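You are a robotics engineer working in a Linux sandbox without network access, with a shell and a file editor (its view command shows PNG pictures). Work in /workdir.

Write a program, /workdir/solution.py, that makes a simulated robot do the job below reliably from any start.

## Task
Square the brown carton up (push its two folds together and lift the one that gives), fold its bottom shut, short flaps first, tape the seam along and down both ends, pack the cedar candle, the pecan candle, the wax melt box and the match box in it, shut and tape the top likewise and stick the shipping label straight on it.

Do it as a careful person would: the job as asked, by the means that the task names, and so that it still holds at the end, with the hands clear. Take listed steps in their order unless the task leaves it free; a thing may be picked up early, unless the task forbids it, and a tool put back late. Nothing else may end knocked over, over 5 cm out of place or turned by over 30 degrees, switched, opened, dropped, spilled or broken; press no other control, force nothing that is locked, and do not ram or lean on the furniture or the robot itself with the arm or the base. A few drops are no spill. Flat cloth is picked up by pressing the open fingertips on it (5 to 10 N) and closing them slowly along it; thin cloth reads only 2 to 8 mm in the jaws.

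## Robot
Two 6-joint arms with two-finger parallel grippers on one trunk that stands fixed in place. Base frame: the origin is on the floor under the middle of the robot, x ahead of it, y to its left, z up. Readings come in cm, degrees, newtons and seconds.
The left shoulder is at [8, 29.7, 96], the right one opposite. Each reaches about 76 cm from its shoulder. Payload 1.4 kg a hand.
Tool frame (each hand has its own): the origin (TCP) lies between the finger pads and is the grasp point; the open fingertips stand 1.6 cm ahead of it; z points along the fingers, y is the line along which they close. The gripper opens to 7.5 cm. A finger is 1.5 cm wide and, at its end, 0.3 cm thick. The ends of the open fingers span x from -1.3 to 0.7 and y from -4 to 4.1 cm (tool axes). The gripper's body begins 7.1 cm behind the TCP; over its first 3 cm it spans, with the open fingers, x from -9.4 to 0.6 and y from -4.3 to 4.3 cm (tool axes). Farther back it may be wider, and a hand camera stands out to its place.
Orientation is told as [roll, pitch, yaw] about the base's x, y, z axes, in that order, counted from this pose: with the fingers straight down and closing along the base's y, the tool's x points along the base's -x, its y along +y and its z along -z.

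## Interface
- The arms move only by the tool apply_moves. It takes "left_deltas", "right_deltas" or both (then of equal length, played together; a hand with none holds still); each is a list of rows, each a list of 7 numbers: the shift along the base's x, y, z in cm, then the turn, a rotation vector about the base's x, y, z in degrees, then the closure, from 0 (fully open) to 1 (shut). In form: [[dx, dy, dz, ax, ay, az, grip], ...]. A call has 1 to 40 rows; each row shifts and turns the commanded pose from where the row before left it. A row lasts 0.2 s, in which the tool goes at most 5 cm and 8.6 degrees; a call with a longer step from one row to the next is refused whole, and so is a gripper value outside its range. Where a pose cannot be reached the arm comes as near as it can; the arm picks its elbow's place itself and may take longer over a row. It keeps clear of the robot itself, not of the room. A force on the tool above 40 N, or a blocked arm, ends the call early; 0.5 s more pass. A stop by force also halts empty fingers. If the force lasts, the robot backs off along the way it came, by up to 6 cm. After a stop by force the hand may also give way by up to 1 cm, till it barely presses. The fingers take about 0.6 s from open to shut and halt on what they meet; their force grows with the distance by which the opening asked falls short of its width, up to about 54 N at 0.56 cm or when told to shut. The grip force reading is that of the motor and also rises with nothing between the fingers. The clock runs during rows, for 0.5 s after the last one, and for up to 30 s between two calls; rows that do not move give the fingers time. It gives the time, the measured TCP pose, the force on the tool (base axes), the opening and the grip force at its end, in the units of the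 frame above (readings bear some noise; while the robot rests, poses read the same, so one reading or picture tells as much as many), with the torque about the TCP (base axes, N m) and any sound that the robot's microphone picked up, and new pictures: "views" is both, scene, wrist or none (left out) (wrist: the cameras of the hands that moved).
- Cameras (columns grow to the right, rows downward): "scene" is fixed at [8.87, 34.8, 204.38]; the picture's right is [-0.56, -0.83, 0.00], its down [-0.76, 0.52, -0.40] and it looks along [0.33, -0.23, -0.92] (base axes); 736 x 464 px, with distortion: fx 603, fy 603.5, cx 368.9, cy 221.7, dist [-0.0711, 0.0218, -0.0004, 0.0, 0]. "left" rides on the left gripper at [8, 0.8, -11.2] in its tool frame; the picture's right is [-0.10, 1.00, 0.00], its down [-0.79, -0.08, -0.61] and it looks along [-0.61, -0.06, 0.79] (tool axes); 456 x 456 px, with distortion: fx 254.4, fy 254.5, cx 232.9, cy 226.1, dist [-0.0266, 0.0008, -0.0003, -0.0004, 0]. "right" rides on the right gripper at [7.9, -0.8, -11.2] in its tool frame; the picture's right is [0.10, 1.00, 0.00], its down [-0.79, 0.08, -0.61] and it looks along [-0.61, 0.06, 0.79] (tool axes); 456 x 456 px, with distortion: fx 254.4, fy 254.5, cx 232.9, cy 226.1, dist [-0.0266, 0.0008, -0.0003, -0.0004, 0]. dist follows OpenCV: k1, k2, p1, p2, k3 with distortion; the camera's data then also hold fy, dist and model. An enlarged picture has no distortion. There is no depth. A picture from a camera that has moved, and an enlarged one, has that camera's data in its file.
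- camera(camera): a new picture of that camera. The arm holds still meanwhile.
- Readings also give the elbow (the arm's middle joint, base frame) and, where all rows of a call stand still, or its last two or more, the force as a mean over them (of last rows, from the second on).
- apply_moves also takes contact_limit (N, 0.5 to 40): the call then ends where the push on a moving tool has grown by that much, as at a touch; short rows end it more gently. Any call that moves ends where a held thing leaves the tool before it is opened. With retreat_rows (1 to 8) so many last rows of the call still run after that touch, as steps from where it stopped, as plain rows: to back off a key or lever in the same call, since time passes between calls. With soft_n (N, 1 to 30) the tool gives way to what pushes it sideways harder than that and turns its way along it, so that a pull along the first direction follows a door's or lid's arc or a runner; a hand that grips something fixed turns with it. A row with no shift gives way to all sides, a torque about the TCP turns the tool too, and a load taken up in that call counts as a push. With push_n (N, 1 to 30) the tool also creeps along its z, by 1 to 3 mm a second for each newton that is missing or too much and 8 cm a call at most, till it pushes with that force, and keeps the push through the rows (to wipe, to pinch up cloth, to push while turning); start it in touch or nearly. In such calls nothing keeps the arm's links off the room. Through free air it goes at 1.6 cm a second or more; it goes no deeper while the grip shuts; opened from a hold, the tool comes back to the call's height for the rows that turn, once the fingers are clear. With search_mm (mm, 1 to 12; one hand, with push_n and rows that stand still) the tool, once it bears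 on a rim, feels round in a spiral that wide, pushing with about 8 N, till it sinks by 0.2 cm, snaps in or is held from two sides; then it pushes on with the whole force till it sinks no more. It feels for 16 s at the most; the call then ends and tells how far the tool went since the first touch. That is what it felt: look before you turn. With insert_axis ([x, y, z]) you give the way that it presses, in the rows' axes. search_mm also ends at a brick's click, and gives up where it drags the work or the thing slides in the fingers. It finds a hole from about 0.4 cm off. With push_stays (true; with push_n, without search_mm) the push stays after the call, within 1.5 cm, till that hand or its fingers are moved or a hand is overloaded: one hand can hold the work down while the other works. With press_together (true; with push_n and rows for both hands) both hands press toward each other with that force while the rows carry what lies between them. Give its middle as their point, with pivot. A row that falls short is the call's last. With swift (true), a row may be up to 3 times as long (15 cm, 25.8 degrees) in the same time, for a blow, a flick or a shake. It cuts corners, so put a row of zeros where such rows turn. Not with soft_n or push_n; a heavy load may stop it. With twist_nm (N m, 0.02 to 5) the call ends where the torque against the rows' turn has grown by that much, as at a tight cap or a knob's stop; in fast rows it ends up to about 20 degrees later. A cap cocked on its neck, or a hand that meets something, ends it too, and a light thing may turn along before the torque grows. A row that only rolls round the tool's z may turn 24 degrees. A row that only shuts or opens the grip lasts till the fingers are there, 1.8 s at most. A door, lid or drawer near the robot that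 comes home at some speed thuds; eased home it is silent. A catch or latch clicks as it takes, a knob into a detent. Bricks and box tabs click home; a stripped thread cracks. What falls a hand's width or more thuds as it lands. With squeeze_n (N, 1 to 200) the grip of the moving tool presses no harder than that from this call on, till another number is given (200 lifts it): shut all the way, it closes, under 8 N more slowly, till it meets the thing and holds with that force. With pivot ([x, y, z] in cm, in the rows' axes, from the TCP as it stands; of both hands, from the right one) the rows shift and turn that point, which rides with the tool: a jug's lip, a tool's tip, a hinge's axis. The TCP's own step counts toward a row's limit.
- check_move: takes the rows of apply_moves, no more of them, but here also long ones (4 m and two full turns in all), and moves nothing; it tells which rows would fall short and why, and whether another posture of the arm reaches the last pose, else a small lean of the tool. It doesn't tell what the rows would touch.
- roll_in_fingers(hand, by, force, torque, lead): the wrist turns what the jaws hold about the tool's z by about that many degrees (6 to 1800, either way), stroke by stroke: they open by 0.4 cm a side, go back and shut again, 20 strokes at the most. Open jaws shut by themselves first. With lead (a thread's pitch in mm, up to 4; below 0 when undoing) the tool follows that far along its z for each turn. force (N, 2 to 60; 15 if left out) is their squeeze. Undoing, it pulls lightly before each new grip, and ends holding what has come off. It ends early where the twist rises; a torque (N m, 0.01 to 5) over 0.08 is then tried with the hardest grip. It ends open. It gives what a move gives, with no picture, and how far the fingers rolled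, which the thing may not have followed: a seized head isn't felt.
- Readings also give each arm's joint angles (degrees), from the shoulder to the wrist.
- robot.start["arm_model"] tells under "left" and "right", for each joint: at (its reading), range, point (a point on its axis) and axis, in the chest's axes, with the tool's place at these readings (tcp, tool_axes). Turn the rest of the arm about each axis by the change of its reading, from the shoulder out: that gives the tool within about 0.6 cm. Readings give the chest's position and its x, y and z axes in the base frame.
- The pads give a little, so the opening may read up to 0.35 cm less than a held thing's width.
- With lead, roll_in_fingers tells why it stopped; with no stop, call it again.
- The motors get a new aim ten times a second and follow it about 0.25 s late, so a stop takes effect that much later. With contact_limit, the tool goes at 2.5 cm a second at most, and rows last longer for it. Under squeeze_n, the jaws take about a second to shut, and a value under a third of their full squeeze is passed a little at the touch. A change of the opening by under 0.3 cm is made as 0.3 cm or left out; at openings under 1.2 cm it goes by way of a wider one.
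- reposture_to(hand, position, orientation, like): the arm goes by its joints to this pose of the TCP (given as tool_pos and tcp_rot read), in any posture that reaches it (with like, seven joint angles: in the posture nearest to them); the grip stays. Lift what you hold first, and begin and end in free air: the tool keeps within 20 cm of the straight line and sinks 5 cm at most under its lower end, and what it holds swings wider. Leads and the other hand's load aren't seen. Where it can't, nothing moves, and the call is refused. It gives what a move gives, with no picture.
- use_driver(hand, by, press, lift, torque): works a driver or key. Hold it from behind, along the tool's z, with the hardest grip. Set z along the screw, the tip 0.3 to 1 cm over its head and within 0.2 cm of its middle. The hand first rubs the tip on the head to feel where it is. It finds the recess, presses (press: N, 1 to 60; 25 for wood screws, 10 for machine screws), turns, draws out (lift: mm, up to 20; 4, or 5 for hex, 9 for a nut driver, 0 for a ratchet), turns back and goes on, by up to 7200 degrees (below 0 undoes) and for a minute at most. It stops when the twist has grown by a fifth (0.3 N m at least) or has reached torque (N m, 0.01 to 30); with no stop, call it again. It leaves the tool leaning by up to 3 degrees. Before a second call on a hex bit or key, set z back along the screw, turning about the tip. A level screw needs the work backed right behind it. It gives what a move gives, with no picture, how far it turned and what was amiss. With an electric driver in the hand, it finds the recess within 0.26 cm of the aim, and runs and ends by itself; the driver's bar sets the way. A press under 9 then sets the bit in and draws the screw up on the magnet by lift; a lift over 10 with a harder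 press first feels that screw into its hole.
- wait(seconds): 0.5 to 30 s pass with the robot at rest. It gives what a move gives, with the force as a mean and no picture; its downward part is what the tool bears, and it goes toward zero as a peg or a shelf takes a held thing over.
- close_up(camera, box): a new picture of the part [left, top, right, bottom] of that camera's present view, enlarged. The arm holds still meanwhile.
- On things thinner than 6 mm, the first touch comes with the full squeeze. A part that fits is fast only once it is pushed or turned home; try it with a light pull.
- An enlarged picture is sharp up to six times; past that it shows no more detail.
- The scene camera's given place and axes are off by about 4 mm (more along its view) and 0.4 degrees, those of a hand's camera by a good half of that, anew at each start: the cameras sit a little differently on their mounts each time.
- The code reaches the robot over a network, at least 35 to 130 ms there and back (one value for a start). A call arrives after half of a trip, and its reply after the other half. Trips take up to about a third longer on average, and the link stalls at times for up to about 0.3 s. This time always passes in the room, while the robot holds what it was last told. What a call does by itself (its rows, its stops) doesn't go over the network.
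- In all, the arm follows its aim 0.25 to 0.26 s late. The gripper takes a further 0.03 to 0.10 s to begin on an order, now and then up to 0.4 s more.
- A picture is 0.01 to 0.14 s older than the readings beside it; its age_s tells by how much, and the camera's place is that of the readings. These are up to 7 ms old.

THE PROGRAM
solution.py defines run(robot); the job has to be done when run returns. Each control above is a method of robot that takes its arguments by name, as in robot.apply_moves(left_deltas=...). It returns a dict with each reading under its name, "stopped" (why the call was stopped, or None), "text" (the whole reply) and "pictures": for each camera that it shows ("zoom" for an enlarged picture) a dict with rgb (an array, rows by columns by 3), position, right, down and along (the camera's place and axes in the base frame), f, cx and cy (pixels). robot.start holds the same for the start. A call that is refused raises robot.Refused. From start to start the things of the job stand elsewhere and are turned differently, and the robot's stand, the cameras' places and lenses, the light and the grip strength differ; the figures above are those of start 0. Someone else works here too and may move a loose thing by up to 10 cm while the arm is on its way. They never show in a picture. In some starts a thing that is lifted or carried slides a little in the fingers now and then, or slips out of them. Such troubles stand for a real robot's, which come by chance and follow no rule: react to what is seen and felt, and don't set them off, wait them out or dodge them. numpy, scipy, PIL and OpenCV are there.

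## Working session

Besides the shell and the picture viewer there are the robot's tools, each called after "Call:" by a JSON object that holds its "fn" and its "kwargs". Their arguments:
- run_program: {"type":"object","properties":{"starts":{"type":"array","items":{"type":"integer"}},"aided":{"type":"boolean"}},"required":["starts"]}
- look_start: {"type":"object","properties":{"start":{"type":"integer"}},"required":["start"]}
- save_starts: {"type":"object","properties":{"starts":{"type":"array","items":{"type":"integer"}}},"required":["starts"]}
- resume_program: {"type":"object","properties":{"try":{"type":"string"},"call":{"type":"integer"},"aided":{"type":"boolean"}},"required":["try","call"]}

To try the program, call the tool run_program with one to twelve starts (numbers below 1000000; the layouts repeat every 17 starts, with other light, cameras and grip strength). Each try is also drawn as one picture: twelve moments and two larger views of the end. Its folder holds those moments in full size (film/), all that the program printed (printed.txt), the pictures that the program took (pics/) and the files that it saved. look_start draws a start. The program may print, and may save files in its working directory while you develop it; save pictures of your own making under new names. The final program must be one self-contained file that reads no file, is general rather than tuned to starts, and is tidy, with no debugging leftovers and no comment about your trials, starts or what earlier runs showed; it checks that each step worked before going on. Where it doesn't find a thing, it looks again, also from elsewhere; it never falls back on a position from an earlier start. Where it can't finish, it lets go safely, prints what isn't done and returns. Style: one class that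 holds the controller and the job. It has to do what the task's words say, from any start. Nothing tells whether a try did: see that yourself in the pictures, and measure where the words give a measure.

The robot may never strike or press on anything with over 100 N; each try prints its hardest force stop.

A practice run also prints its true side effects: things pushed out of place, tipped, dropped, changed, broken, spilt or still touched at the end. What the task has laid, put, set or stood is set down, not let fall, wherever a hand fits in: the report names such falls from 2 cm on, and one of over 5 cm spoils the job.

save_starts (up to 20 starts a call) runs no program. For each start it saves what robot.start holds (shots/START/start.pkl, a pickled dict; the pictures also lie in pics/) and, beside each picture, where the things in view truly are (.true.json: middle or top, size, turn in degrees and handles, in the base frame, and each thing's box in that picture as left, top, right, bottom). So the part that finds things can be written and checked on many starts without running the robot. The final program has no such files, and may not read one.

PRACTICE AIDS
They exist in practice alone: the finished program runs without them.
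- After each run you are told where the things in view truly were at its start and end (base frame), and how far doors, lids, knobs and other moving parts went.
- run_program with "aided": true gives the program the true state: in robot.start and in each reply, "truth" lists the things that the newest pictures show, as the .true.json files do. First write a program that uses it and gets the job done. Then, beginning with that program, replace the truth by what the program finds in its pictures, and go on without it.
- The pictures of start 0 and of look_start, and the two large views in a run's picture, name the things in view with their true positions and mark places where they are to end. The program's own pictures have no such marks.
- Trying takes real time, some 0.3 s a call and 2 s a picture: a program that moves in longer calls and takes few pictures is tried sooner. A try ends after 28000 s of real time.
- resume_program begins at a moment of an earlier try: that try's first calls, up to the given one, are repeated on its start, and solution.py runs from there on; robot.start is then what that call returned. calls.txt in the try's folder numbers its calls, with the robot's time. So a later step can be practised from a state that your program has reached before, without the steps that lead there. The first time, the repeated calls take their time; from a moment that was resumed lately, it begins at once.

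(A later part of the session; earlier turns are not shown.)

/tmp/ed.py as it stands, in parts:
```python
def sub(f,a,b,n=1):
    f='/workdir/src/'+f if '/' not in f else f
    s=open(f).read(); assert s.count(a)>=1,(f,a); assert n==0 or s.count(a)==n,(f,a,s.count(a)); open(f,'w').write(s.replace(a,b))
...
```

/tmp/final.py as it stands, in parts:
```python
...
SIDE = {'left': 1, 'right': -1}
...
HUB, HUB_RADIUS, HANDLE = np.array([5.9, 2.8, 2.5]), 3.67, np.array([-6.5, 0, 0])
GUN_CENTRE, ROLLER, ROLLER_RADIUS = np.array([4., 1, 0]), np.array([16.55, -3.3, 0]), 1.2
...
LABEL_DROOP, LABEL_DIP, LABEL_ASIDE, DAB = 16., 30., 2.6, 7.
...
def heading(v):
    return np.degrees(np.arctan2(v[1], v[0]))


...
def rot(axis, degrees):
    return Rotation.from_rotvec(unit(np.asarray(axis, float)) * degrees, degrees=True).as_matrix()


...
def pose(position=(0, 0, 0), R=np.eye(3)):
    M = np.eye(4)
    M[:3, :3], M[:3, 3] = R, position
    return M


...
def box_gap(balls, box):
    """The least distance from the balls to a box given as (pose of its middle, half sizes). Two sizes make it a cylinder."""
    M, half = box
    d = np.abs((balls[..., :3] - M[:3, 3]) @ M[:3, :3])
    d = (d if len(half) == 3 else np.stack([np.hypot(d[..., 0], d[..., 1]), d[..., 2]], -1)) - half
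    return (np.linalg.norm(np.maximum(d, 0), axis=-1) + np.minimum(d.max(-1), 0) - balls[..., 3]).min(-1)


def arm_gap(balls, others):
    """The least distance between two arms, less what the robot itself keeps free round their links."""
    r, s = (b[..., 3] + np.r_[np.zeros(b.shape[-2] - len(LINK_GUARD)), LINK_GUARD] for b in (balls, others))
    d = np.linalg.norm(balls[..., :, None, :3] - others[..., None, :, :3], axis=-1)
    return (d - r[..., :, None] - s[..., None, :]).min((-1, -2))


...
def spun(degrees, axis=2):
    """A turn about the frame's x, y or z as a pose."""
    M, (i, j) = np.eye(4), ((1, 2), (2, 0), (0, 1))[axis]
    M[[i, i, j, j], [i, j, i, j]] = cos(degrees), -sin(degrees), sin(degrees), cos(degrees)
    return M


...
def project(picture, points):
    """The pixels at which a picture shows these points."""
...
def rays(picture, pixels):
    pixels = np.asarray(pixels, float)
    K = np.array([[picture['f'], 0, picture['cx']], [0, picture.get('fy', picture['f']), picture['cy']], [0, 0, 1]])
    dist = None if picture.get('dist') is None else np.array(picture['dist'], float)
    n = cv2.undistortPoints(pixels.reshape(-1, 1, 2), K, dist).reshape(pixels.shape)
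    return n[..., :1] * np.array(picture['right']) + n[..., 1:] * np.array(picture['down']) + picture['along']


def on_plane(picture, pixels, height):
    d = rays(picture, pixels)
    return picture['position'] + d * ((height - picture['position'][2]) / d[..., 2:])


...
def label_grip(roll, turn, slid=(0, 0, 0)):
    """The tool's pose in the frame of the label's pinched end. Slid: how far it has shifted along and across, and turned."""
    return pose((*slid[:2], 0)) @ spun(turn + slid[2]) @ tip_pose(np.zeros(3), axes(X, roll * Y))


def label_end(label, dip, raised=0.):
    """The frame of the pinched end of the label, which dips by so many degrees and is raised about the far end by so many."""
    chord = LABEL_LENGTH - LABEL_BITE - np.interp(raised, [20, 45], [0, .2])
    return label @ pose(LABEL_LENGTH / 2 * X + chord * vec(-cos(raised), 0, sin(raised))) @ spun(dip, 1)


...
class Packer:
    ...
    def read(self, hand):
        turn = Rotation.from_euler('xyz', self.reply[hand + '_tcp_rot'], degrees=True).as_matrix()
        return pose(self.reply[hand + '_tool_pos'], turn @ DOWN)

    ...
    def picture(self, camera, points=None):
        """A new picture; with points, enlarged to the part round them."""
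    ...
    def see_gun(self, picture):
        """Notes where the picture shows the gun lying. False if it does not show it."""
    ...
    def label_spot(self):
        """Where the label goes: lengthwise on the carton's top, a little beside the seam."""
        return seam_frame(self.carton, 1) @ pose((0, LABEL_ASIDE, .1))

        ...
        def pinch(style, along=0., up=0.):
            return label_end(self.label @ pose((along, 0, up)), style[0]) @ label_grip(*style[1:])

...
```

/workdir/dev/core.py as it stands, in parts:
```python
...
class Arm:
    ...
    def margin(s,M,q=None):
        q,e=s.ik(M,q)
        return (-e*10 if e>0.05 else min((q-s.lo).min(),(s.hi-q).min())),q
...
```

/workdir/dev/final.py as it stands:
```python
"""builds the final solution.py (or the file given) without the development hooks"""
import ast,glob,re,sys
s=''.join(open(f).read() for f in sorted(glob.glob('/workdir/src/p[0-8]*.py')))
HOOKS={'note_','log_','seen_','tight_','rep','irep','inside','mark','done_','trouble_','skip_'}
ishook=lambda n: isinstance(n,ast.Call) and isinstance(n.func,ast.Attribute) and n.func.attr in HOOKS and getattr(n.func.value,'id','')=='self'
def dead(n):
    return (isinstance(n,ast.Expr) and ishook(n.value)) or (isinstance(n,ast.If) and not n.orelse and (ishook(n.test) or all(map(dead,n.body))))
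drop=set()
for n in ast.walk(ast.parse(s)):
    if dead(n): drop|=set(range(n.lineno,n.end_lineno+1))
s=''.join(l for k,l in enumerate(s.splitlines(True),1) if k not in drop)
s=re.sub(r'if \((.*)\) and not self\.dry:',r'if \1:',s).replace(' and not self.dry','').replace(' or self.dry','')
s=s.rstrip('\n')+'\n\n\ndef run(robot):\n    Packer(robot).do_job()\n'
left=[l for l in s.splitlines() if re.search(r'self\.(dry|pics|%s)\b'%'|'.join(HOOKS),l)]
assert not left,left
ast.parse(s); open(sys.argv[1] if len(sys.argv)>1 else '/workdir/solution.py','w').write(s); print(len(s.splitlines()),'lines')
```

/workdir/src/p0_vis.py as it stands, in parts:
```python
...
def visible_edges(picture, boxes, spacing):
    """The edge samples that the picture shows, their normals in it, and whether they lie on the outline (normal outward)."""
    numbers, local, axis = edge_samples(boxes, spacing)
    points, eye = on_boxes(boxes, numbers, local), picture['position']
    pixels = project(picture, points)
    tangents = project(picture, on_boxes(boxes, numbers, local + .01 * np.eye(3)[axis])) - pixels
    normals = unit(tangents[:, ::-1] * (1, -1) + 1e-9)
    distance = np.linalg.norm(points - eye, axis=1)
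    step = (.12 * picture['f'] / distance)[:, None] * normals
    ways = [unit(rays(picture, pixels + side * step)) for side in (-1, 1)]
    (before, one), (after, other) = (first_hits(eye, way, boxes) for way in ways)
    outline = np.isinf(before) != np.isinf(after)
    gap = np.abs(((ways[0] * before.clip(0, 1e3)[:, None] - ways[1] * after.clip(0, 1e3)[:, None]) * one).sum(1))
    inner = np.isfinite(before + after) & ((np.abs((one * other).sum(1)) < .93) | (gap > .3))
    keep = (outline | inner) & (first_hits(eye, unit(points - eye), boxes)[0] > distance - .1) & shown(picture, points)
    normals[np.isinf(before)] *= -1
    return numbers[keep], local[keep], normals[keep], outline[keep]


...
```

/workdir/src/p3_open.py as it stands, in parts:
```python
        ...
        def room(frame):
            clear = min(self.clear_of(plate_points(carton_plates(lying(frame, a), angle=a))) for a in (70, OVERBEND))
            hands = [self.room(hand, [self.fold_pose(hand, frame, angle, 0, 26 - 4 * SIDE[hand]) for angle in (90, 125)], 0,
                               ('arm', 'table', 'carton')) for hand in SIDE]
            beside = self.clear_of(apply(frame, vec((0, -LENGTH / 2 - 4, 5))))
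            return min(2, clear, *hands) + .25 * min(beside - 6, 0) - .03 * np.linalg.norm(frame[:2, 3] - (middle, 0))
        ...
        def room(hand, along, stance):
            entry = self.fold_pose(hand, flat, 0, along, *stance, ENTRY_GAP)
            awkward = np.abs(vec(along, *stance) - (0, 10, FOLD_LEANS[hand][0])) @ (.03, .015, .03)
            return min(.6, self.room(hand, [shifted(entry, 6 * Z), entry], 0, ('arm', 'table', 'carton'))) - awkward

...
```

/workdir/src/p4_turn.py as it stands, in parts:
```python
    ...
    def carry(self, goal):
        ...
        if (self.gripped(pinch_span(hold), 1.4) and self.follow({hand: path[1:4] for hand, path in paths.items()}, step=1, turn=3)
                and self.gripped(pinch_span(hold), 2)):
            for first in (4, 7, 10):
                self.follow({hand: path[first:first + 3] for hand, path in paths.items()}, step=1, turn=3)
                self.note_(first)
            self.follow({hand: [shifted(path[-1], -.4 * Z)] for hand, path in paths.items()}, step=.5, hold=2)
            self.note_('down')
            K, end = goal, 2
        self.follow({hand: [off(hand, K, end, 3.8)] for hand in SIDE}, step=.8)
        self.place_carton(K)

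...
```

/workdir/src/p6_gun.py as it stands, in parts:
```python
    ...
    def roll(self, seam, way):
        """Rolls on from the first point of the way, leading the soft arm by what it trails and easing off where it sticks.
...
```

Call:
{"fn": "resume_program", "kwargs": {"try": "089_start174", "call": 88, "aided": true}}

```text
start 174: the program ran to its end; ended at 241 s after 40 calls; force stops 0; side effects: none; picture: runs/090_start174/film.png
truly, at the start (base frame, cm): brown carton middle [49.1, 11.3, 76.2], turned -99.0 degrees; cedar candle middle [57.5, 39.5, 78.3], turned -90.0 degrees; brown carton inside top [44.7, 12.0, 83.6], turned -99.0 degrees; pecan candle middle [49.7, 30.5, 78.3], turned -90.0 degrees; wax melt box middle [57.7, 30.5, 77.8], turned -90.0 degrees; match box middle [49.5, 39.6, 77.5], turned -90.0 degrees; shipping label middle [48.6, -24.2, 83.5], turned -85.0 degrees; brown carton back bottom flap middle [38.1, -1.6, 77.1], turned to 0.0 degrees (shut 90.0, open 0.0); brown carton back wall middle [46.7, -3.0, 77.1], turned to 178.0 degrees (shut 90.0, open 0.0); brown carton front bottom flap middle [40.4, 12.7, 76.2], turned to 0.0 degrees (shut 90.0, open 0.0); brown carton left bottom flap middle [41.3, 15.8, 76.8], turned to 0.0 degrees (shut 90.0, open 0.0); brown carton left wall middle [49.6, 14.5, 76.8], turned to 2.0 degrees (shut 90.0, open 0.0); brown carton back top flap middle [55.4, -4.4, 77.1], turned to 0.0 degrees (shut 90.0, open 0.0); red tape gun middle [47.0, 54.2, 78.9], turned 1.0 degrees; label feeder middle [51.2, -24.0, 79.7], turned -85.0 degrees; brown carton front top flap middle [57.7, 9.9, 76.2], turned to 0.0 degrees (shut 90.0, open 0.0)
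truly, at the end (base frame, cm): brown carton middle [44.6, 2.8, 76.2], turned -91.0 degrees; cedar candle middle [57.8, 40.6, 78.3], turned -97.0 degrees; brown carton inside top [40.1, 2.9, 83.6], turned -91.0 degrees; pecan candle middle [49.0, 32.6, 78.3], turned -97.0 degrees; wax melt box middle [56.9, 31.7, 77.8], turned -97.0 degrees; match box middle [49.9, 41.7, 77.5], turned -97.0 degrees; shipping label middle [48.6, -24.2, 83.5], turned -85.0 degrees; brown carton back wall middle [44.6, 2.4, 91.0], turned to 91.6 degrees (shut 90.0, open 0.0); brown carton back bottom flap middle [35.8, 2.6, 91.0], turned to 0.1 degrees (shut 90.0, open 0.0); brown carton back top flap middle [53.3, 2.2, 91.1], turned to -0.8 degrees (shut 90.0, open 0.0); brown carton right wall middle [44.4, -8.1, 83.6], turned to 88.4 degrees (shut 90.0, open 0.0); brown carton right bottom flap middle [36.0, -7.9, 83.6], turned to -0.0 degrees (shut 90.0, open 0.0); brown carton right top flap middle [52.7, -8.3, 83.6], turned to -0.0 degrees (shut 90.0, open 0.0); brown carton left wall middle [44.8, 13.3, 83.6], turned to 88.4 degrees (shut 90.0, open 0.0); brown carton left bottom flap middle [36.4, 13.4, 83.6], turned to 0.0 degrees (shut 90.0, open 0.0); brown carton front bottom flap middle [35.8, 2.9, 76.3], turned to 1.3 degrees (shut 90.0, open 0.0)
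truly, parts that move: brown carton back bottom flap turns from 90 (shut) to 0 (open) degrees: 0 at the start, 0 to 0.1 on the way, 0.1 at the end; brown carton back wall turns from 90 (shut) to 0 (open) degrees: 178 at the start, 45 to 178 on the way, 91.6 at the end; brown carton front bottom flap turns from 90 (shut) to 0 (open) degrees: 0 at the start, 0 to 1.4 on the way, 1.3 at the end; brown carton left bottom flap turns from 90 (shut) to 0 (open) degrees: 0 at the start, 0 to 0 on the way, 0 at the end; brown carton left wall turns from 90 (shut) to 0 (open) degrees: 2 at the start, 2 to 135 on the way, 88.4 at the end; brown carton back top flap turns from 90 (shut) to 0 (open) degrees: 0 at the start, -0.9 to 0 on the way, -0.8 at the end; brown carton front top flap turns from 90 (shut) to 0 (open) degrees: 0 at the start, 0 to 0.7 on the way, 0.7 at the end; brown carton right bottom flap turns from 90 (shut) to 0 (open) degrees: -0.1 at the start, -0.1 to -0 on the way, -0 at the end
s3=128/241 real 81
```

```bash
cd /workdir && cut -c1-250 runs/090_start174/log.txt
```

```text
#91 saw q0.84/3  err[-0.6 0.1 0.0]-0,0 | w15 K[42.3 10.4 78.2] x85
<stances: [-3 10 -27 10 10] 0.5> #101 saw q0.79/3  err[-0.6 -0.1 -0.1]-0,-0 | w16 K[42.3 10.4 78.4]
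<raised: [-1] 0.1 0.0> <met: [15 459] 35.1> <open the carton: [44.0 3.1 76.0]-6 1.9> <45: [15] 29.5 12.4> #120 saw q0.83/1  err[-0.5 -0.1 0.0]-0,-0 | w72 K[44.7 1.4 83.3] x89
<upright: [] -0.3> #128 saw q0.94/1  err[-0.5 -0.1 0.0]-0,0 | w88 K[44.6 2.6 83.6]

@s3=128 t241 The carton is packed, taped and labelled.
```

```bash
cd /workdir && cat > /tmp/e.py <<'E'
exec(open('dev/ed.py').read())
sub('p4_turn.py','off(hand, K, end, 3.8)','off(hand, K, end, 3.3)')
E
python3 /tmp/e.py; python3 dev/final.py /tmp/final.py && python3 dev/lint.py /tmp/final.py; awk 'length>138{print FILENAME": "FNR": "length": "$0}' src/p[0-8]*.py | cut -c1-200; grep -n "def on_plane" -B2 -A7 src/p0_vis.py; grep -n "ROLLER_RADIUS" src/*.py dev/*.py | cut -c1-200; grep -n "on_plane" src/*.py dev/dry.py | cut -c1-100
```

```text
2485 lines
unused def on_plane
unused in spot {'self'}
unused in best {'self'}
unused in fold_pose {'self'}
unused in pinch_pose {'self'}
unused in attempt {'self'}
unused global on_plane
unused global ROLLER_RADIUS
undefined attrs set() unread set()
long lines 11 149
src/p0_geom.py: 491: 140:     """The poses of a hand that goes astride a wall. Style: the place along the wall, the lean along it and at first across it, the roll."""
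src/p0_vis.py: 116: 143:             pixels, step = project(picture, points), .6 * picture['f'] * normals / ((points - picture['position']) @ picture['along'])[:, None]
src/p0_vis.py: 117: 145:             inside, outside = (cv2.remap(likeness, *(pixels + way * step).astype(np.float32).T[:, None], cv2.INTER_LINEAR)[0] for way in (-1, 1))
src/p0_vis.py: 167: 139:     return np.minimum(12 * (.2 - np.hypot(tints[..., 0], tints[..., 1])), 5 * (tints[..., 2] - paper + .35)).clip(-1, 1).astype(np.float32)
src/p0_vis.py: 282: 139: GUN_RED = [(pose(HANDLE), vec(6.5, 1.05, 1.05))] + [(pose(HUB) @ spun(a), HUB_RADIUS * vec(.988, .197, .002)) for a in np.arange(8) * 22.5]
src/p2_see.py: 210: 142:         guesses = [pose((hub + handle) / 2 + height * Z) @ spun(heading(hub - handle) - heading(span)) @ pose(-(HUB + HANDLE) / 2 * (1, 1, 0))
src/p2_see.py: 279: 145:         self.seek('left', lambda picture: self.see_cloth(picture) or self.see_gun(picture), known(self.gun) + beside(50, 58, 42), 'tape gun', 42)
src/p3_open.py: 132: 141:                                          self.fold_pose(hand, frame, angle, along, outward[hand]), leant), floor[hand] * Z) for hand in SIDE)
src/p4_turn.py: 93: 149:             return min(*rooms, arm_gap(*balls).min() - 3) - 5 * (walls[0] == walls[1]) + .05 * (np.linalg.norm((paths[0] - paths[1])[1, :3, 3]) - 20)
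src/p6_gun.py: 95: 142:             styles = [((along, 0), rot(Y, -lean) @ DOWN @ rot(Z, roll)) for along in (-5, -6.5) for lean in (30, 20, 40) for roll in (0, 180)]
src/p6_gun.py: 128: 144:         return min(margin.min() / 5, *(box_gap(balls, box).min() for name, box in self.world.items() if not name.startswith(('carton', 'gun'))))
src/p7_pack.py: 92: 146:         free = sorted((place for place in places if self.clear_of(place[None], 'table') > 6.5), key=lambda place: np.hypot(*place[:2] - (42, 30)))
src/p8_job.py: 14: 141:             taking = self.room('right', [pinch(style, -2, 3), pinch(style, -1.2), pinch(style), pinch(style, 3, 13)], 3.5, ('arm', 'feeder'))
src/p8_job.py: 15: 149:             laying = self.room('right', [label_end(self.label_spot(), LABEL_DIP, a) @ label_grip(*style[1:]) for a in (50, 5)], 0, ('arm', 'carton'))
src/p0_geom.py:56:GUN_CENTRE, ROLLER, ROLLER_RADIUS = np.array([4., 1, 0]), np.array([16.55, -3.3, 0]), 1.2
src/p0_geom.py:435:def on_plane(picture, pixels, height):
```

```bash
cd /workdir && sed -n 433,441p src/p0_geom.py; sed -n 490,492p src/p0_geom.py; sed -n 113,119p src/p0_vis.py; sed -n 208,212p src/p2_see.py; sed -n 276,280p src/p2_see.py; sed -n 126,129p src/p6_gun.py; sed -n 94,96p src/p6_gun.py
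```

```text
def on_plane(picture, pixels, height):
    d = rays(picture, pixels)
    return picture['position'] + d * ((height - picture['position'][2]) / d[..., 2:])


def seen_at(picture, image, points):
    """The values of an image of the picture's size at a grid of points in space; zero outside of it."""
def creasing_path(K, flap, style):
    """The poses of a hand that goes astride a wall. Style: the place along the wall, the lean along it and at first across it, the roll."""
    along, lean, across, roll = style
        numbers, local, normals, outline = visible_edges(picture, boxes, 1.)
        if outline.any():
            points = on_boxes(boxes, numbers, local)
            pixels, step = project(picture, points), .6 * picture['f'] * normals / ((points - picture['position']) @ picture['along'])[:, None]
            inside, outside = (cv2.remap(likeness, *(pixels + way * step).astype(np.float32).T[:, None], cv2.INTER_LINEAR)[0] for way in (-1, 1))
            clear = np.isinf(first_hits(picture['position'], unit(rays(picture, pixels + step)), boxes)[0])
            matches.extend((inside - outside)[outline & clear] / 2)
                         for shape in (disc(HUB_RADIUS, 0, 0, height + HUB[2]), block(13, 2.2, height - 1.1, height + 1.1)))
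        span = (HUB - HANDLE) * (1, 1, 0)
        guesses = [pose((hub + handle) / 2 + height * Z) @ spun(heading(hub - handle) - heading(span)) @ pose(-(HUB + HANDLE) / 2 * (1, 1, 0))
                   for hub in hubs for handle in handles if abs(np.linalg.norm(hub - handle) - np.linalg.norm(span)) < 1.2]
        for guess in guesses[:3] + [self.gun] * (self.gun is not None):
        known = lambda M: [] if M is None else [M[:3, 3]]
        self.seek('right', self.see_label, known(self.label) + beside(-28, -36), 'label', 28)
        self.park('right', self.bench)
        self.seek('left', lambda picture: self.see_cloth(picture) or self.see_gun(picture), known(self.gun) + beside(50, 58, 42), 'tape gun', 42)
        middle = [np.mean([M[:3, 3] for M in self.items.values()], 0)] * 2 if self.items else []
        q, margin = self.joints('left', way, 5)
        balls = arm_balls('left', q, gun)
        return min(margin.min() / 5, *(box_gap(balls, box).min() for name, box in self.world.items() if not name.startswith(('carton', 'gun'))))

        if astride:
            styles = [((along, 0), rot(Y, -lean) @ DOWN @ rot(Z, roll)) for along in (-5, -6.5) for lean in (30, 20, 40) for roll in (0, 180)]
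        else:
```

```bash
cd /workdir && cat > /tmp/e.py <<'E'
exec(open('dev/ed.py').read())
sub('p0_geom.py','''def on_plane(picture, pixels, height):
    d = rays(picture, pixels)
    return picture['position'] + d * ((height - picture['position'][2]) / d[..., 2:])


''','')
sub('p0_geom.py','GUN_CENTRE, ROLLER, ROLLER_RADIUS = np.array([4., 1, 0]), np.array([16.55, -3.3, 0]), 1.2','GUN_CENTRE, ROLLER = np.array([4., 1, 0]), np.array([16.55, -3.3, 0])')
sub('p0_geom.py','Style: the place along the wall, the lean along it and at first across it, the roll.','Style: its place, its lean along and at first across the wall, its roll.')
sub('p0_vis.py','''            pixels, step = project(picture, points), .6 * picture['f'] * normals / ((points - picture['position']) @ picture['along'])[:, None]
            inside, outside = (cv2.remap(likeness, *(pixels + way * step).astype(np.float32).T[:, None], cv2.INTER_LINEAR)[0] for way in (-1, 1))
''','''            pixels = project(picture, points)
            step = .6 * picture['f'] * normals / ((points - picture['position']) @ picture['along'])[:, None]
            inside, outside = (cv2.remap(likeness, *(pixels + way * step).astype(np.float32).T[:, None], cv2.INTER_LINEAR)[0]
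                               for way in (-1, 1))
''')
sub('p2_see.py','''        guesses = [pose((hub + handle) / 2 + height * Z) @ spun(heading(hub - handle) - heading(span)) @ pose(-(HUB + HANDLE) / 2 * (1, 1, 0))
''','''        between = pose(-(HUB + HANDLE) / 2 * (1, 1, 0))
        guesses = [pose((hub + handle) / 2 + height * Z) @ spun(heading(hub - handle) - heading(span)) @ between
''')
sub('p2_see.py','''self.see_gun(picture), known(self.gun) + beside''','''self.see_gun(picture),
                  known(self.gun) + beside''')
sub('p3_open.py','''leant), floor[hand] * Z) for hand in SIDE)''','''leant), floor[hand] * Z)
                           for hand in SIDE)''')
sub('p4_turn.py','''            return min(*rooms, arm_gap(*balls).min() - 3) - 5 * (walls[0] == walls[1]) + .05 * (np.linalg.norm((paths[0] - paths[1])[1, :3, 3]) - 20)
''','''            lever = np.linalg.norm((paths[0] - paths[1])[1, :3, 3])
            return min(*rooms, arm_gap(*balls).min() - 3) - 5 * (walls[0] == walls[1]) + .05 * (lever - 20)
''')
sub('p6_gun.py','''rot(Z, roll)) for along in (-5, -6.5) for lean''','''rot(Z, roll))
                      for along in (-5, -6.5) for lean''')
sub('p6_gun.py','''        return min(margin.min() / 5, *(box_gap(balls, box).min() for name, box in self.world.items() if not name.startswith(('carton', 'gun'))))
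''','''        others = [box for name, box in self.world.items() if not name.startswith(('carton', 'gun'))]
        return min(margin.min() / 5, *(box_gap(balls, box).min() for box in others))
''')
sub('p7_pack.py','''> 6.5), key=lambda place''','''> 6.5),
                      key=lambda place''')
sub('p8_job.py','''            taking = self.room('right', [pinch(style, -2, 3), pinch(style, -1.2), pinch(style), pinch(style, 3, 13)], 3.5, ('arm', 'feeder'))
            laying = self.room('right', [label_end(self.label_spot(), LABEL_DIP, a) @ label_grip(*style[1:]) for a in (50, 5)], 0, ('arm', 'carton'))
            return min(1.2, taking, laying) - ((style[0] - 20) / 28) ** 3 - .05 * style[1] - .005 * abs(style[2])
''','''            taking = [pinch(style, -2, 3), pinch(style, -1.2), pinch(style), pinch(style, 3, 13)]
            laying = [label_end(self.label_spot(), LABEL_DIP, raised) @ label_grip(*style[1:]) for raised in (50, 5)]
            least = min(1.2, self.room('right', taking, 3.5, ('arm', 'feeder')), self.room('right', laying, 0, ('arm', 'carton')))
            return least - ((style[0] - 20) / 28) ** 3 - .05 * style[1] - .005 * abs(style[2])
''')
E
python3 /tmp/e.py; grep -n "on_plane\|ROLLER_RADIUS" dev/dry.py src/dev.py | head; python3 dev/final.py /tmp/final.py && python3 dev/lint.py /tmp/final.py; dev/b.sh dev/full.py; cat dev/dall.sh; nproc; timeout 560 dev/dall.sh 1 4 9 16; grep -ac "Could not" /tmp/d{1,4,9,16}.txt; tail -n3 /tmp/d1.txt | cut -c1-200
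```

```text
2490 lines
unused in spot {'self'}
unused in best {'self'}
unused in fold_pose {'self'}
unused in pinch_pose {'self'}
unused in attempt {'self'}
undefined attrs set() unread set()
long lines 0 139
#!/bin/bash
cp /workdir/solution.py /tmp/full.py
export OMP_NUM_THREADS=1 OPENBLAS_NUM_THREADS=1 SOL=/tmp/full.py
echo ${@:-$(seq 0 16)} | tr ' ' '\n' | xargs -P2 -I{} sh -c 'python3 /workdir/dev/dry.py {} -v > /tmp/d{}.txt 2>&1'
2
/tmp/d1.txt:0
/tmp/d4.txt:0
/tmp/d9.txt:0
/tmp/d16.txt:0
@s14=555 t0 The carton is packed, taped and labelled.
s1=0/0 s2=2/0 s3=28/0 s4=124/0 s5=215/0 s6=270/0 s7=297/0 s8=324/0 s9=341/0 s10=419/0 s11=499/0 s12=513/0 s13=535/0 s14=555/0 real 81
8:l:table=-1.4 r:table=-1.3 l:item pecan candle=0.2 r:feeder=-0.2 l:tray=0.4 | 9:r:table=-1.0 r:feeder=0.1 | 10:r:table=-0.8 r:feeder=0.3 | 11:r:table=-0.5 | 12:l:table=-1.4 l:item pecan candle=0.1 l:
```

```bash
cd /workdir && cp -r src bak/src_091 && python3 dev/final.py && python3 -c "import ast;ast.parse(open('solution.py').read());import solution" && cp solution.py bak/solution_091.py
```

```text
2490 lines
```

Call:
{"fn": "run_program", "kwargs": {"starts": [187,188,189,190,191,192,193,194,195,196,197,198]}}

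```text
start 187: the program ran to its end; ended at 662 s after 325 calls; force stops 0; side effects: none; picture: runs/091_start187/film.png
truly, at the start (base frame, cm): brown carton middle [46.5, 7.2, 76.2], turned -90.0 degrees; cedar candle middle [57.5, 34.5, 78.3], turned -90.0 degrees; brown carton inside top [42.0, 7.2, 83.6], turned -90.0 degrees; pecan candle middle [49.7, 25.5, 78.3], turned -90.0 degrees; wax melt box middle [57.7, 25.5, 77.8], turned -90.0 degrees; match box middle [49.5, 34.6, 77.5], turned -90.0 degrees; shipping label middle [50.9, -29.5, 83.5], turned -90.0 degrees; brown carton back bottom flap middle [37.7, -7.3, 77.1], turned to 0.0 degrees (shut 90.0, open 0.0); brown carton front bottom flap middle [37.7, 7.2, 76.2], turned to 0.0 degrees (shut 90.0, open 0.0); brown carton back wall middle [46.5, -7.3, 77.1], turned to 178.0 degrees (shut 90.0, open 0.0); brown carton left bottom flap middle [38.1, 10.5, 76.8], turned to 0.0 degrees (shut 90.0, open 0.0); teal t-shirt middle [44.1, 68.9, 79.1], its own corners (two of the hem, then the upper outer ends) [[40.9, 67.8, 76.9], [43.5, 67.1, 76.1], [49.9, 60.3, 76.1], [41.4, 78.9, 76.2]], the middle of its top edge [48.5, 70.6, 76.2], 21% lying open; brown carton left wall middle [46.5, 10.5, 76.8], turned to 2.0 degrees (shut 90.0, open 0.0); brown carton back top flap middle [55.3, -7.3, 77.1], turned to 0.0 degrees (shut 90.0, open 0.0); red tape gun middle [50.0, 48.5, 78.9], turned 0.0 degrees; brown carton front top flap middle [55.3, 7.2, 76.2], turned to 0.0 degrees (shut 90.0, open 0.0)
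truly, at the end (base frame, cm): brown carton middle [38.4, -0.7, 88.4], turned -143.0 degrees; cedar candle middle [57.5, 34.5, 78.3], turned -90.0 degrees; brown carton inside top [42.9, -6.6, 92.9], turned -143.0 degrees; pecan candle middle [49.7, 25.5, 78.3], turned -90.0 degrees; wax melt box middle [57.7, 25.5, 77.8], turned -90.0 degrees; match box middle [49.5, 34.6, 77.5], turned -90.0 degrees; shipping label middle [50.9, -29.5, 83.5], turned -90.0 degrees; brown carton right wall middle [34.4, -13.1, 88.4], turned to 89.8 degrees (shut 90.0, open 0.0); brown carton right bottom flap middle [37.3, -10.9, 93.0], turned to 91.1 degrees (shut 90.0, open 0.0); brown carton right top flap middle [34.3, -13.1, 80.0], turned to -0.0 degrees (shut 90.0, open 0.0); brown carton back bottom flap middle [45.1, -9.7, 93.4], turned to 90.4 degrees (shut 90.0, open 0.0); brown carton back wall middle [47.3, -12.6, 88.4], turned to 90.2 degrees (shut 90.0, open 0.0); label feeder middle [53.5, -29.5, 79.7], turned -90.0 degrees; order tray middle [53.5, 30.0, 76.6], turned -90.0 degrees; brown carton front bottom flap middle [40.6, -3.7, 93.4], turned to 90.4 degrees (shut 90.0, open 0.0); brown carton back top flap middle [47.3, -12.5, 79.6], turned to 1.3 degrees (shut 90.0, open 0.0)
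truly, parts that move: brown carton back bottom flap turns from 90 (shut) to 0 (open) degrees: 0 at the start, -0.8 to 90.8 on the way, 90.4 at the end; brown carton front bottom flap turns from 90 (shut) to 0 (open) degrees: 0 at the start, 0 to 90.8 on the way, 90.4 at the end; brown carton back wall turns from 90 (shut) to 0 (open) degrees: 178 at the start, 45 to 178 on the way, 90.2 at the end; brown carton left bottom flap turns from 90 (shut) to 0 (open) degrees: 0 at the start, -0.5 to 162.2 on the way, 91 at the end; brown carton left wall turns from 90 (shut) to 0 (open) degrees: 2 at the start, 2 to 135 on the way, 89.8 at the end; brown carton back top flap turns from 90 (shut) to 0 (open) degrees: 0 at the start, -1.3 to 6.7 on the way, 1.3 at the end; brown carton front top flap turns from 90 (shut) to 0 (open) degrees: 0 at the start, -3.2 to 7.2 on the way, 0.6 at the end; brown carton left top flap turns from 90 (shut) to 0 (open) degrees: 0 at the start, 0 to 0 on the way, 0 at the end
Could not tape the bottom: the tape gun slipped out of the fingers.
Could not tape the bottom: the tape gun slipped out of the fingers.
Could not clear the hands: the left hand is held up on its way.
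Could not tape the bottom: the left hand cannot reach its next place.
Could not tape the bottom: the left hand cannot reach its next place.
Could not put the tape gun back: the left hand cannot reach its next place.
Not done: tape the bottom, pack the match box, pack the wax melt box, pack the cedar candle, pack the pecan candle, fold the top shut, tape the top, put the tape gun back, lay the label on, press the label on

start 188: the program ran to its end; ended at 1535 s after 745 calls; force stops 0; side effects: none; picture: runs/091_start188/film.png
truly, at the start (base frame, cm): brown carton middle [36.5, 2.2, 76.2], turned -90.0 degrees; cedar candle middle [47.5, 29.5, 78.3], turned -90.0 degrees; brown carton inside top [32.0, 2.2, 83.6], turned -90.0 degrees; pecan candle middle [39.7, 20.5, 78.3], turned -90.0 degrees; wax melt box middle [47.7, 20.5, 77.8], turned -90.0 degrees; match box middle [39.5, 29.6, 77.5], turned -90.0 degrees; shipping label middle [40.9, -34.5, 83.5], turned -90.0 degrees; brown carton back bottom flap middle [27.7, -12.3, 77.1], turned to 0.0 degrees (shut 90.0, open 0.0); brown carton back wall middle [36.5, -12.3, 77.1], turned to 178.0 degrees (shut 90.0, open 0.0); teal t-shirt middle [34.1, 63.9, 79.1], its own corners (two of the hem, then the upper outer ends) [[30.9, 62.8, 76.9], [33.5, 62.1, 76.1], [39.9, 55.3, 76.1], [31.4, 73.9, 76.2]], the middle of its top edge [38.5, 65.6, 76.2], 21% lying open; brown carton front bottom flap middle [27.7, 2.2, 76.2], turned to 0.0 degrees (shut 90.0, open 0.0); brown carton left bottom flap middle [28.1, 5.5, 76.8], turned to 0.0 degrees (shut 90.0, open 0.0); red tape gun middle [40.0, 43.5, 78.9], turned 0.0 degrees; brown carton left wall middle [36.5, 5.5, 76.8],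 turned to 2.0 degrees (shut 90.0, open 0.0); brown carton back top flap middle [45.3, -12.3, 77.1], turned to 0.0 degrees (shut 90.0, open 0.0); brown carton front top flap middle [45.3, 2.2, 76.2], turned to 0.0 degrees (shut 90.0, open 0.0)
truly, at the end (base frame, cm): brown carton middle [44.9, -8.2, 81.2], turned -148.0 degrees; shipping label middle [39.0, 0.2, 86.5], turned -57.0 degrees; label feeder middle [43.5, -34.5, 79.7], turned -90.0 degrees; red tape gun middle [38.0, 43.5, 78.9], turned 1.0 degrees; order tray middle [43.5, 25.0, 76.6], turned -90.0 degrees; teal t-shirt middle [34.1, 63.9, 79.1], its own corners (two of the hem, then the upper outer ends) [[30.9, 62.8, 76.9], [33.5, 62.1, 76.1], [39.9, 55.3, 76.1], [31.4, 73.9, 76.2]], the middle of its top edge [38.5, 65.6, 76.2], 21% lying open; brown carton right wall middle [31.9, -7.6, 81.2], turned to 89.9 degrees (shut 90.0, open 0.0); brown carton right top flap middle [35.0, -5.7, 85.8], turned to 92.3 degrees (shut 90.0, open 0.0); brown carton front top flap middle [42.9, -5.1, 86.3], turned to 90.5 degrees (shut 90.0, open 0.0); brown carton back wall middle [36.9, 4.4, 81.2], turned to 90.1 degrees (shut 90.0, open 0.0); brown carton back top flap middle [38.9, 1.2, 86.3], turned to 90.5 degrees (shut 90.0, open 0.0); folded booklet middle [56.0, 53.0, 76.1], turned 5.0 degrees; brown carton left top flap middle [46.8, 1.8, 85.8], turned to 92.2 degrees (shut 90.0, open 0.0); rubber stamp middle [65.0, -37.0, 79.9], turned -90.0 degrees; brown carton left wall middle [49.9, 3.8, 81.2], turned to 89.9 degrees (shut 90.0, open 0.0)
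truly, parts that move: brown carton back bottom flap turns from 90 (shut) to 0 (open) degrees: 0 at the start, -1 to 90.6 on the way, 90 at the end; brown carton back wall turns from 90 (shut) to 0 (open) degrees: 178 at the start, 45 to 178 on the way, 90.1 at the end; brown carton front bottom flap turns from 90 (shut) to 0 (open) degrees: 0 at the start, 0 to 90.6 on the way, 90 at the end; brown carton left bottom flap turns from 90 (shut) to 0 (open) degrees: 0 at the start, 0 to 172 on the way, 89.7 at the end; brown carton left wall turns from 90 (shut) to 0 (open) degrees: 2 at the start, 2 to 135 on the way, 89.9 at the end; brown carton back top flap turns from 90 (shut) to 0 (open) degrees: 0 at the start, -1 to 90.8 on the way, 90.5 at the end; brown carton front top flap turns from 90 (shut) to 0 (open) degrees: 0 at the start, -1.6 to 90.8 on the way, 90.5 at the end; brown carton left top flap turns from 90 (shut) to 0 (open) degrees: 0 at the start, -0.1 to 161.5 on the way, 92.2 at the end
The carton is packed, taped and labelled.

start 189: the program ran to its end; ended at 1872 s after 888 calls; force stops 0; side effects: none; picture: runs/091_start189/film.png
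truly, at the start (base frame, cm): brown carton middle [52.1, 3.2, 76.2], turned -102.0 degrees; cedar candle middle [63.1, 30.2, 78.3], turned -89.0 degrees; brown carton inside top [47.7, 4.1, 83.6], turned -102.0 degrees; pecan candle middle [55.4, 21.1, 78.3], turned -89.0 degrees; wax melt box middle [63.4, 21.2, 77.8], turned -89.0 degrees; match box middle [55.1, 30.2, 77.5], turned -89.0 degrees; shipping label middle [54.4, -29.1, 83.5], turned -95.0 degrees; brown carton back bottom flap middle [40.6, -9.3, 77.1], turned to 0.0 degrees (shut 90.0, open 0.0); brown carton right bottom flap middle [40.3, -12.5, 76.4], turned to -0.0 degrees (shut 90.0, open 0.0); brown carton left bottom flap middle [44.5, 8.0, 76.8], turned to 0.0 degrees (shut 90.0, open 0.0); brown carton front bottom flap middle [43.5, 4.9, 76.2], turned to 0.0 degrees (shut 90.0, open 0.0); brown carton back wall middle [49.2, -11.0, 77.1], turned to 178.0 degrees (shut 90.0, open 0.0); brown carton right wall middle [48.5, -14.3, 76.4], turned to 2.0 degrees (shut 90.0, open 0.0); brown carton left wall middle [52.7, 6.3, 76.8], turned to 2.0 degrees (shut 90.0, open 0.0); order tray middle [59.1, 25.7, 76.6], turned -89.0 degrees; brown carton back top flap middle [57.7, -12.8, 77.1], turned to 0.0 degrees (shut 90.0, open 0.0)
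truly, at the end (base frame, cm): brown carton middle [48.2, -10.9, 81.2], turned -146.0 degrees; shipping label middle [48.2, -33.1, 80.5], turned -96.0 degrees; red tape gun middle [52.7, 43.6, 78.9], turned 1.0 degrees; teal t-shirt middle [49.1, 63.9, 79.1], its own corners (two of the hem, then the upper outer ends) [[45.9, 62.8, 76.9], [48.5, 62.1, 76.1], [54.9, 55.3, 76.1], [46.4, 73.9, 76.2]], the middle of its top edge [53.5, 65.6, 76.2], 21% lying open; order tray middle [58.6, 25.7, 76.6], turned -88.0 degrees; brown carton back wall middle [39.5, 1.2, 81.2], turned to 91.6 degrees (shut 90.0, open 0.0); brown carton back top flap middle [41.6, -1.9, 86.3], turned to 90.2 degrees (shut 90.0, open 0.0)
truly, parts that move: brown carton back bottom flap turns from 90 (shut) to 0 (open) degrees: 0 at the start, 0 to 90.4 on the way, 90 at the end; brown carton right bottom flap turns from 90 (shut) to 0 (open) degrees: -0 at the start, -0.9 to 172 on the way, 89.7 at the end; brown carton left bottom flap turns from 90 (shut) to 0 (open) degrees: 0 at the start, -0.5 to 172 on the way, 89.7 at the end; brown carton front bottom flap turns from 90 (shut) to 0 (open) degrees: 0 at the start, 0 to 90.4 on the way, 90 at the end; brown carton back wall turns from 90 (shut) to 0 (open) degrees: 178 at the start, 45 to 178 on the way, 91.6 at the end; brown carton right wall turns from 90 (shut) to 0 (open) degrees: 2 at the start, 2 to 135 on the way, 88.4 at the end; brown carton left wall turns from 90 (shut) to 0 (open) degrees: 2 at the start, 2 to 135 on the way, 88.4 at the end; brown carton back top flap turns from 90 (shut) to 0 (open) degrees: 0 at the start, -1.5 to 90.4 on the way, 90.2 at the end
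Could not tape the bottom: no room to hold the flaps down.
Could not lay the label on: the label is not in the hand.
Could not lay the label on: the label has been moved.
Could not lay the label on: the label is not to be seen.
Could not lay the label on: the label is not in the hand.
Not done: lay the label on, press the label on

start 190: the program ran to its end; ended at 1586 s after 788 calls; force stops 0; side effects: none; picture: runs/091_start190/film.png
truly, at the start (base frame, cm): brown carton middle [47.4, 10.7, 76.2], turned -95.0 degrees; cedar candle middle [62.6, 40.3, 78.3], turned -90.0 degrees; brown carton inside top [42.9, 11.1, 83.6], turned -95.0 degrees; pecan candle middle [54.7, 31.4, 78.3], turned -90.0 degrees; wax melt box middle [62.7, 31.3, 77.8], turned -90.0 degrees; match box middle [54.6, 40.5, 77.5], turned -90.0 degrees; shipping label middle [53.7, -23.6, 83.5], turned -103.0 degrees; brown carton back bottom flap middle [37.3, -3.0, 77.1], turned to 0.0 degrees (shut 90.0, open 0.0); brown carton left bottom flap middle [39.3, 14.7, 76.8], turned to 0.0 degrees (shut 90.0, open 0.0); brown carton back wall middle [46.1, -3.8, 77.1], turned to 178.0 degrees (shut 90.0, open 0.0); brown carton front bottom flap middle [38.6, 11.4, 76.2], turned to 0.0 degrees (shut 90.0, open 0.0); brown carton left wall middle [47.6, 13.9, 76.8], turned to 2.0 degrees (shut 90.0, open 0.0); brown carton back top flap middle [54.8, -4.5, 77.1], turned to 0.0 degrees (shut 90.0, open 0.0); brown carton left top flap middle [56.0, 13.2, 76.8], turned to 0.0 degrees (shut 90.0, open 0.0); order tray middle [58.5, 35.9, 76.6], turned -90.0 degrees; brown carton front top flap middle [56.1, 9.9, 76.2], turned to 0.0 degrees (shut 90.0, open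 0.0)
truly, at the end (base frame, cm): brown carton middle [50.5, -6.3, 81.2], turned -150.0 degrees; shipping label middle [45.2, 2.4, 86.5], turned -60.0 degrees; label feeder middle [56.2, -24.1, 79.7], turned -103.0 degrees; brown carton right wall middle [37.4, -5.2, 81.2], turned to 88.8 degrees (shut 90.0, open 0.0); brown carton right top flap middle [40.6, -3.3, 85.9], turned to 89.9 degrees (shut 90.0, open 0.0); order tray middle [58.6, 35.9, 76.6], turned -90.0 degrees; brown carton back wall middle [42.8, 6.5, 81.2], turned to 91.2 degrees (shut 90.0, open 0.0); brown carton back top flap middle [44.7, 3.3, 86.3], turned to 90.2 degrees (shut 90.0, open 0.0); brown carton front top flap middle [48.7, -3.1, 86.3], turned to 90.2 degrees (shut 90.0, open 0.0); red tape gun middle [57.6, 55.2, 78.9], turned -7.0 degrees; brown carton right bottom flap middle [40.6, -3.3, 76.5], turned to 89.7 degrees (shut 90.0, open 0.0)
truly, parts that move: brown carton back bottom flap turns from 90 (shut) to 0 (open) degrees: 0 at the start, 0 to 90.4 on the way, 90 at the end; brown carton left bottom flap turns from 90 (shut) to 0 (open) degrees: 0 at the start, -0.3 to 172 on the way, 89.7 at the end; brown carton back wall turns from 90 (shut) to 0 (open) degrees: 178 at the start, 45 to 178 on the way, 91.2 at the end; brown carton front bottom flap turns from 90 (shut) to 0 (open) degrees: 0 at the start, 0 to 90.4 on the way, 90 at the end; brown carton left wall turns from 90 (shut) to 0 (open) degrees: 2 at the start, 2 to 135 on the way, 88.8 at the end; brown carton back top flap turns from 90 (shut) to 0 (open) degrees: 0 at the start, -5.6 to 90.4 on the way, 90.2 at the end; brown carton left top flap turns from 90 (shut) to 0 (open) degrees: 0 at the start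, -0.9 to 161.6 on the way, 89.9 at the end; brown carton front top flap turns from 90 (shut) to 0 (open) degrees: 0 at the start, -5 to 90.4 on the way, 90.2 at the end
The carton is packed, taped and labelled.

start 191: the program ran to its end; ended at 1658 s after 806 calls; force stops 0; side effects: none; picture: runs/091_start191/film.png
truly, at the start (base frame, cm): brown carton middle [49.1, 11.3, 76.2], turned -99.0 degrees; cedar candle middle [57.5, 39.5, 78.3], turned -90.0 degrees; brown carton inside top [44.7, 12.0, 83.6], turned -99.0 degrees; pecan candle middle [49.7, 30.5, 78.3], turned -90.0 degrees; wax melt box middle [57.7, 30.5, 77.8], turned -90.0 degrees; match box middle [49.5, 39.6, 77.5], turned -90.0 degrees; shipping label middle [48.6, -24.2, 83.5], turned -85.0 degrees; brown carton back bottom flap middle [38.1, -1.6, 77.1], turned to 0.0 degrees (shut 90.0, open 0.0); brown carton left bottom flap middle [41.3, 15.8, 76.8], turned to 0.0 degrees (shut 90.0, open 0.0); brown carton front bottom flap middle [40.4, 12.7, 76.2], turned to 0.0 degrees (shut 90.0, open 0.0); brown carton back wall middle [46.7, -3.0, 77.1], turned to 178.0 degrees (shut 90.0, open 0.0); brown carton left wall middle [49.6, 14.5, 76.8], turned to 2.0 degrees (shut 90.0, open 0.0); order tray middle [53.5, 35.0, 76.6], turned -90.0 degrees; brown carton back top flap middle [55.4, -4.4, 77.1], turned to 0.0 degrees (shut 90.0, open 0.0); label feeder middle [51.2, -24.0, 79.7], turned -85.0 degrees; red tape gun middle [47.0, 54.2, 78.9], turned 1.0 degrees
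truly, at the end (base frame, cm): brown carton middle [48.6, -6.6, 81.2], turned -144.0 degrees; shipping label middle [42.6, 1.4, 86.5], turned -53.0 degrees; label feeder middle [51.2, -24.0, 79.7], turned -85.0 degrees; red tape gun middle [45.3, 54.0, 78.9], turned 0.0 degrees; order tray middle [52.8, 37.4, 76.6], turned -96.0 degrees; brown carton right wall middle [35.6, -6.9, 81.2], turned to 89.8 degrees (shut 90.0, open 0.0); brown carton right top flap middle [38.6, -4.7, 85.9], turned to 90.0 degrees (shut 90.0, open 0.0); brown carton back wall middle [39.9, 5.4, 81.2], turned to 90.2 degrees (shut 90.0, open 0.0); brown carton front top flap middle [46.4, -3.6, 86.3], turned to 90.3 degrees (shut 90.0, open 0.0); brown carton back top flap middle [42.0, 2.4, 86.3], turned to 90.3 degrees (shut 90.0, open 0.0); brown carton left top flap middle [49.9, 3.5, 85.9], turned to 90.0 degrees (shut 90.0, open 0.0); blunt pencil middle [57.5, -60.1, 76.4], turned -91.0 degrees
truly, parts that move: brown carton back bottom flap turns from 90 (shut) to 0 (open) degrees: 0 at the start, -0.9 to 90.4 on the way, 90 at the end; brown carton left bottom flap turns from 90 (shut) to 0 (open) degrees: 0 at the start, -0.1 to 162 on the way, 89.7 at the end; brown carton front bottom flap turns from 90 (shut) to 0 (open) degrees: 0 at the start, 0 to 90.4 on the way, 90 at the end; brown carton back wall turns from 90 (shut) to 0 (open) degrees: 178 at the start, 45 to 178 on the way, 90.2 at the end; brown carton left wall turns from 90 (shut) to 0 (open) degrees: 2 at the start, 2 to 135 on the way, 89.8 at the end; brown carton back top flap turns from 90 (shut) to 0 (open) degrees: 0 at the start, -5.8 to 90.5 on the way, 90.3 at the end; brown carton left top flap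 turns from 90 (shut) to 0 (open) degrees: 0 at the start, -0.7 to 161.7 on the way, 90 at the end; brown carton front top flap turns from 90 (shut) to 0 (open) degrees: 0 at the start, -8.2 to 90.5 on the way, 90.3 at the end
The carton is packed, taped and labelled.

start 192: the program ran to its end; ended at 1601 s after 789 calls; force stops 0; side effects: none; picture: runs/091_start192/film.png
truly, at the start (base frame, cm): brown carton middle [46.2, 3.0, 76.2], turned -92.0 degrees; cedar candle middle [62.0, 29.4, 78.3], turned -91.0 degrees; brown carton inside top [41.7, 3.2, 83.6], turned -92.0 degrees; pecan candle middle [54.0, 20.5, 78.3], turned -91.0 degrees; wax melt box middle [62.0, 20.4, 77.8], turned -91.0 degrees; match box middle [54.0, 29.6, 77.5], turned -91.0 degrees; shipping label middle [49.3, -35.9, 83.5], turned -118.0 degrees; brown carton back bottom flap middle [36.8, -11.1, 77.1], turned to 0.0 degrees (shut 90.0, open 0.0); brown carton front bottom flap middle [37.5, 3.4, 76.2], turned to 0.0 degrees (shut 90.0, open 0.0); brown carton left bottom flap middle [38.0, 6.6, 76.8], turned to 0.0 degrees (shut 90.0, open 0.0); brown carton back wall middle [45.6, -11.5, 77.1], turned to 178.0 degrees (shut 90.0, open 0.0); brown carton left wall middle [46.3, 6.3, 76.8], turned to 2.0 degrees (shut 90.0, open 0.0); teal t-shirt middle [49.1, 63.9, 79.1], its own corners (two of the hem, then the upper outer ends) [[45.9, 62.8, 76.9], [48.5, 62.1, 76.1], [54.9, 55.3, 76.1], [46.4, 73.9, 76.2]], the middle of its top edge [53.5, 65.6, 76.2], 21% lying open; red tape gun middle [53.2, 45.5, 78.9], turned -4.0 degrees; brown carton back top flap middle [54.3, -11.8, 77.1], turned to 0.0 degrees (shut 90.0, open 0.0); brown carton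 front top flap middle [55.0, 2.6, 76.2], turned to 0.0 degrees (shut 90.0, open 0.0)
truly, at the end (base frame, cm): brown carton middle [48.0, -8.3, 81.2], turned -145.0 degrees; shipping label middle [42.1, -0.4, 86.5], turned -54.0 degrees; label feeder middle [51.6, -37.1, 79.7], turned -118.0 degrees; brown carton right wall middle [34.8, -8.6, 81.2], turned to 88.4 degrees (shut 90.0, open 0.0); brown carton right top flap middle [37.8, -6.4, 85.9], turned to 89.9 degrees (shut 90.0, open 0.0); brown carton front top flap middle [45.8, -5.3, 86.3], turned to 90.2 degrees (shut 90.0, open 0.0); teal t-shirt middle [49.1, 63.9, 79.1], its own corners (two of the hem, then the upper outer ends) [[45.9, 62.8, 76.9], [48.5, 62.1, 76.1], [54.9, 55.3, 76.1], [46.4, 73.9, 76.2]], the middle of its top edge [53.5, 65.6, 76.2], 21% lying open; red tape gun middle [51.7, 45.2, 78.9], turned -4.0 degrees; brown carton back top flap middle [41.2, 0.5, 86.3], turned to 90.2 degrees (shut 90.0, open 0.0)
truly, parts that move: brown carton back bottom flap turns from 90 (shut) to 0 (open) degrees: 0 at the start, 0 to 90.4 on the way, 90 at the end; brown carton front bottom flap turns from 90 (shut) to 0 (open) degrees: 0 at the start, 0 to 90.4 on the way, 90 at the end; brown carton left bottom flap turns from 90 (shut) to 0 (open) degrees: 0 at the start, -0.4 to 172 on the way, 89.7 at the end; brown carton back wall turns from 90 (shut) to 0 (open) degrees: 178 at the start, 45 to 178 on the way, 91.6 at the end; brown carton left wall turns from 90 (shut) to 0 (open) degrees: 2 at the start, 2 to 135 on the way, 88.4 at the end; brown carton back top flap turns from 90 (shut) to 0 (open) degrees: 0 at the start, -1.3 to 90.4 on the way, 90.2 at the end; brown carton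 front top flap turns from 90 (shut) to 0 (open) degrees: 0 at the start, -2.1 to 90.4 on the way, 90.2 at the end; brown carton left top flap turns from 90 (shut) to 0 (open) degrees: 0 at the start, -2.6 to 161.8 on the way, 89.9 at the end
The carton is packed, taped and labelled.

start 193: the program ran to its end; ended at 1478 s after 734 calls; force stops 0; side effects: none; picture: runs/091_start193/film.png
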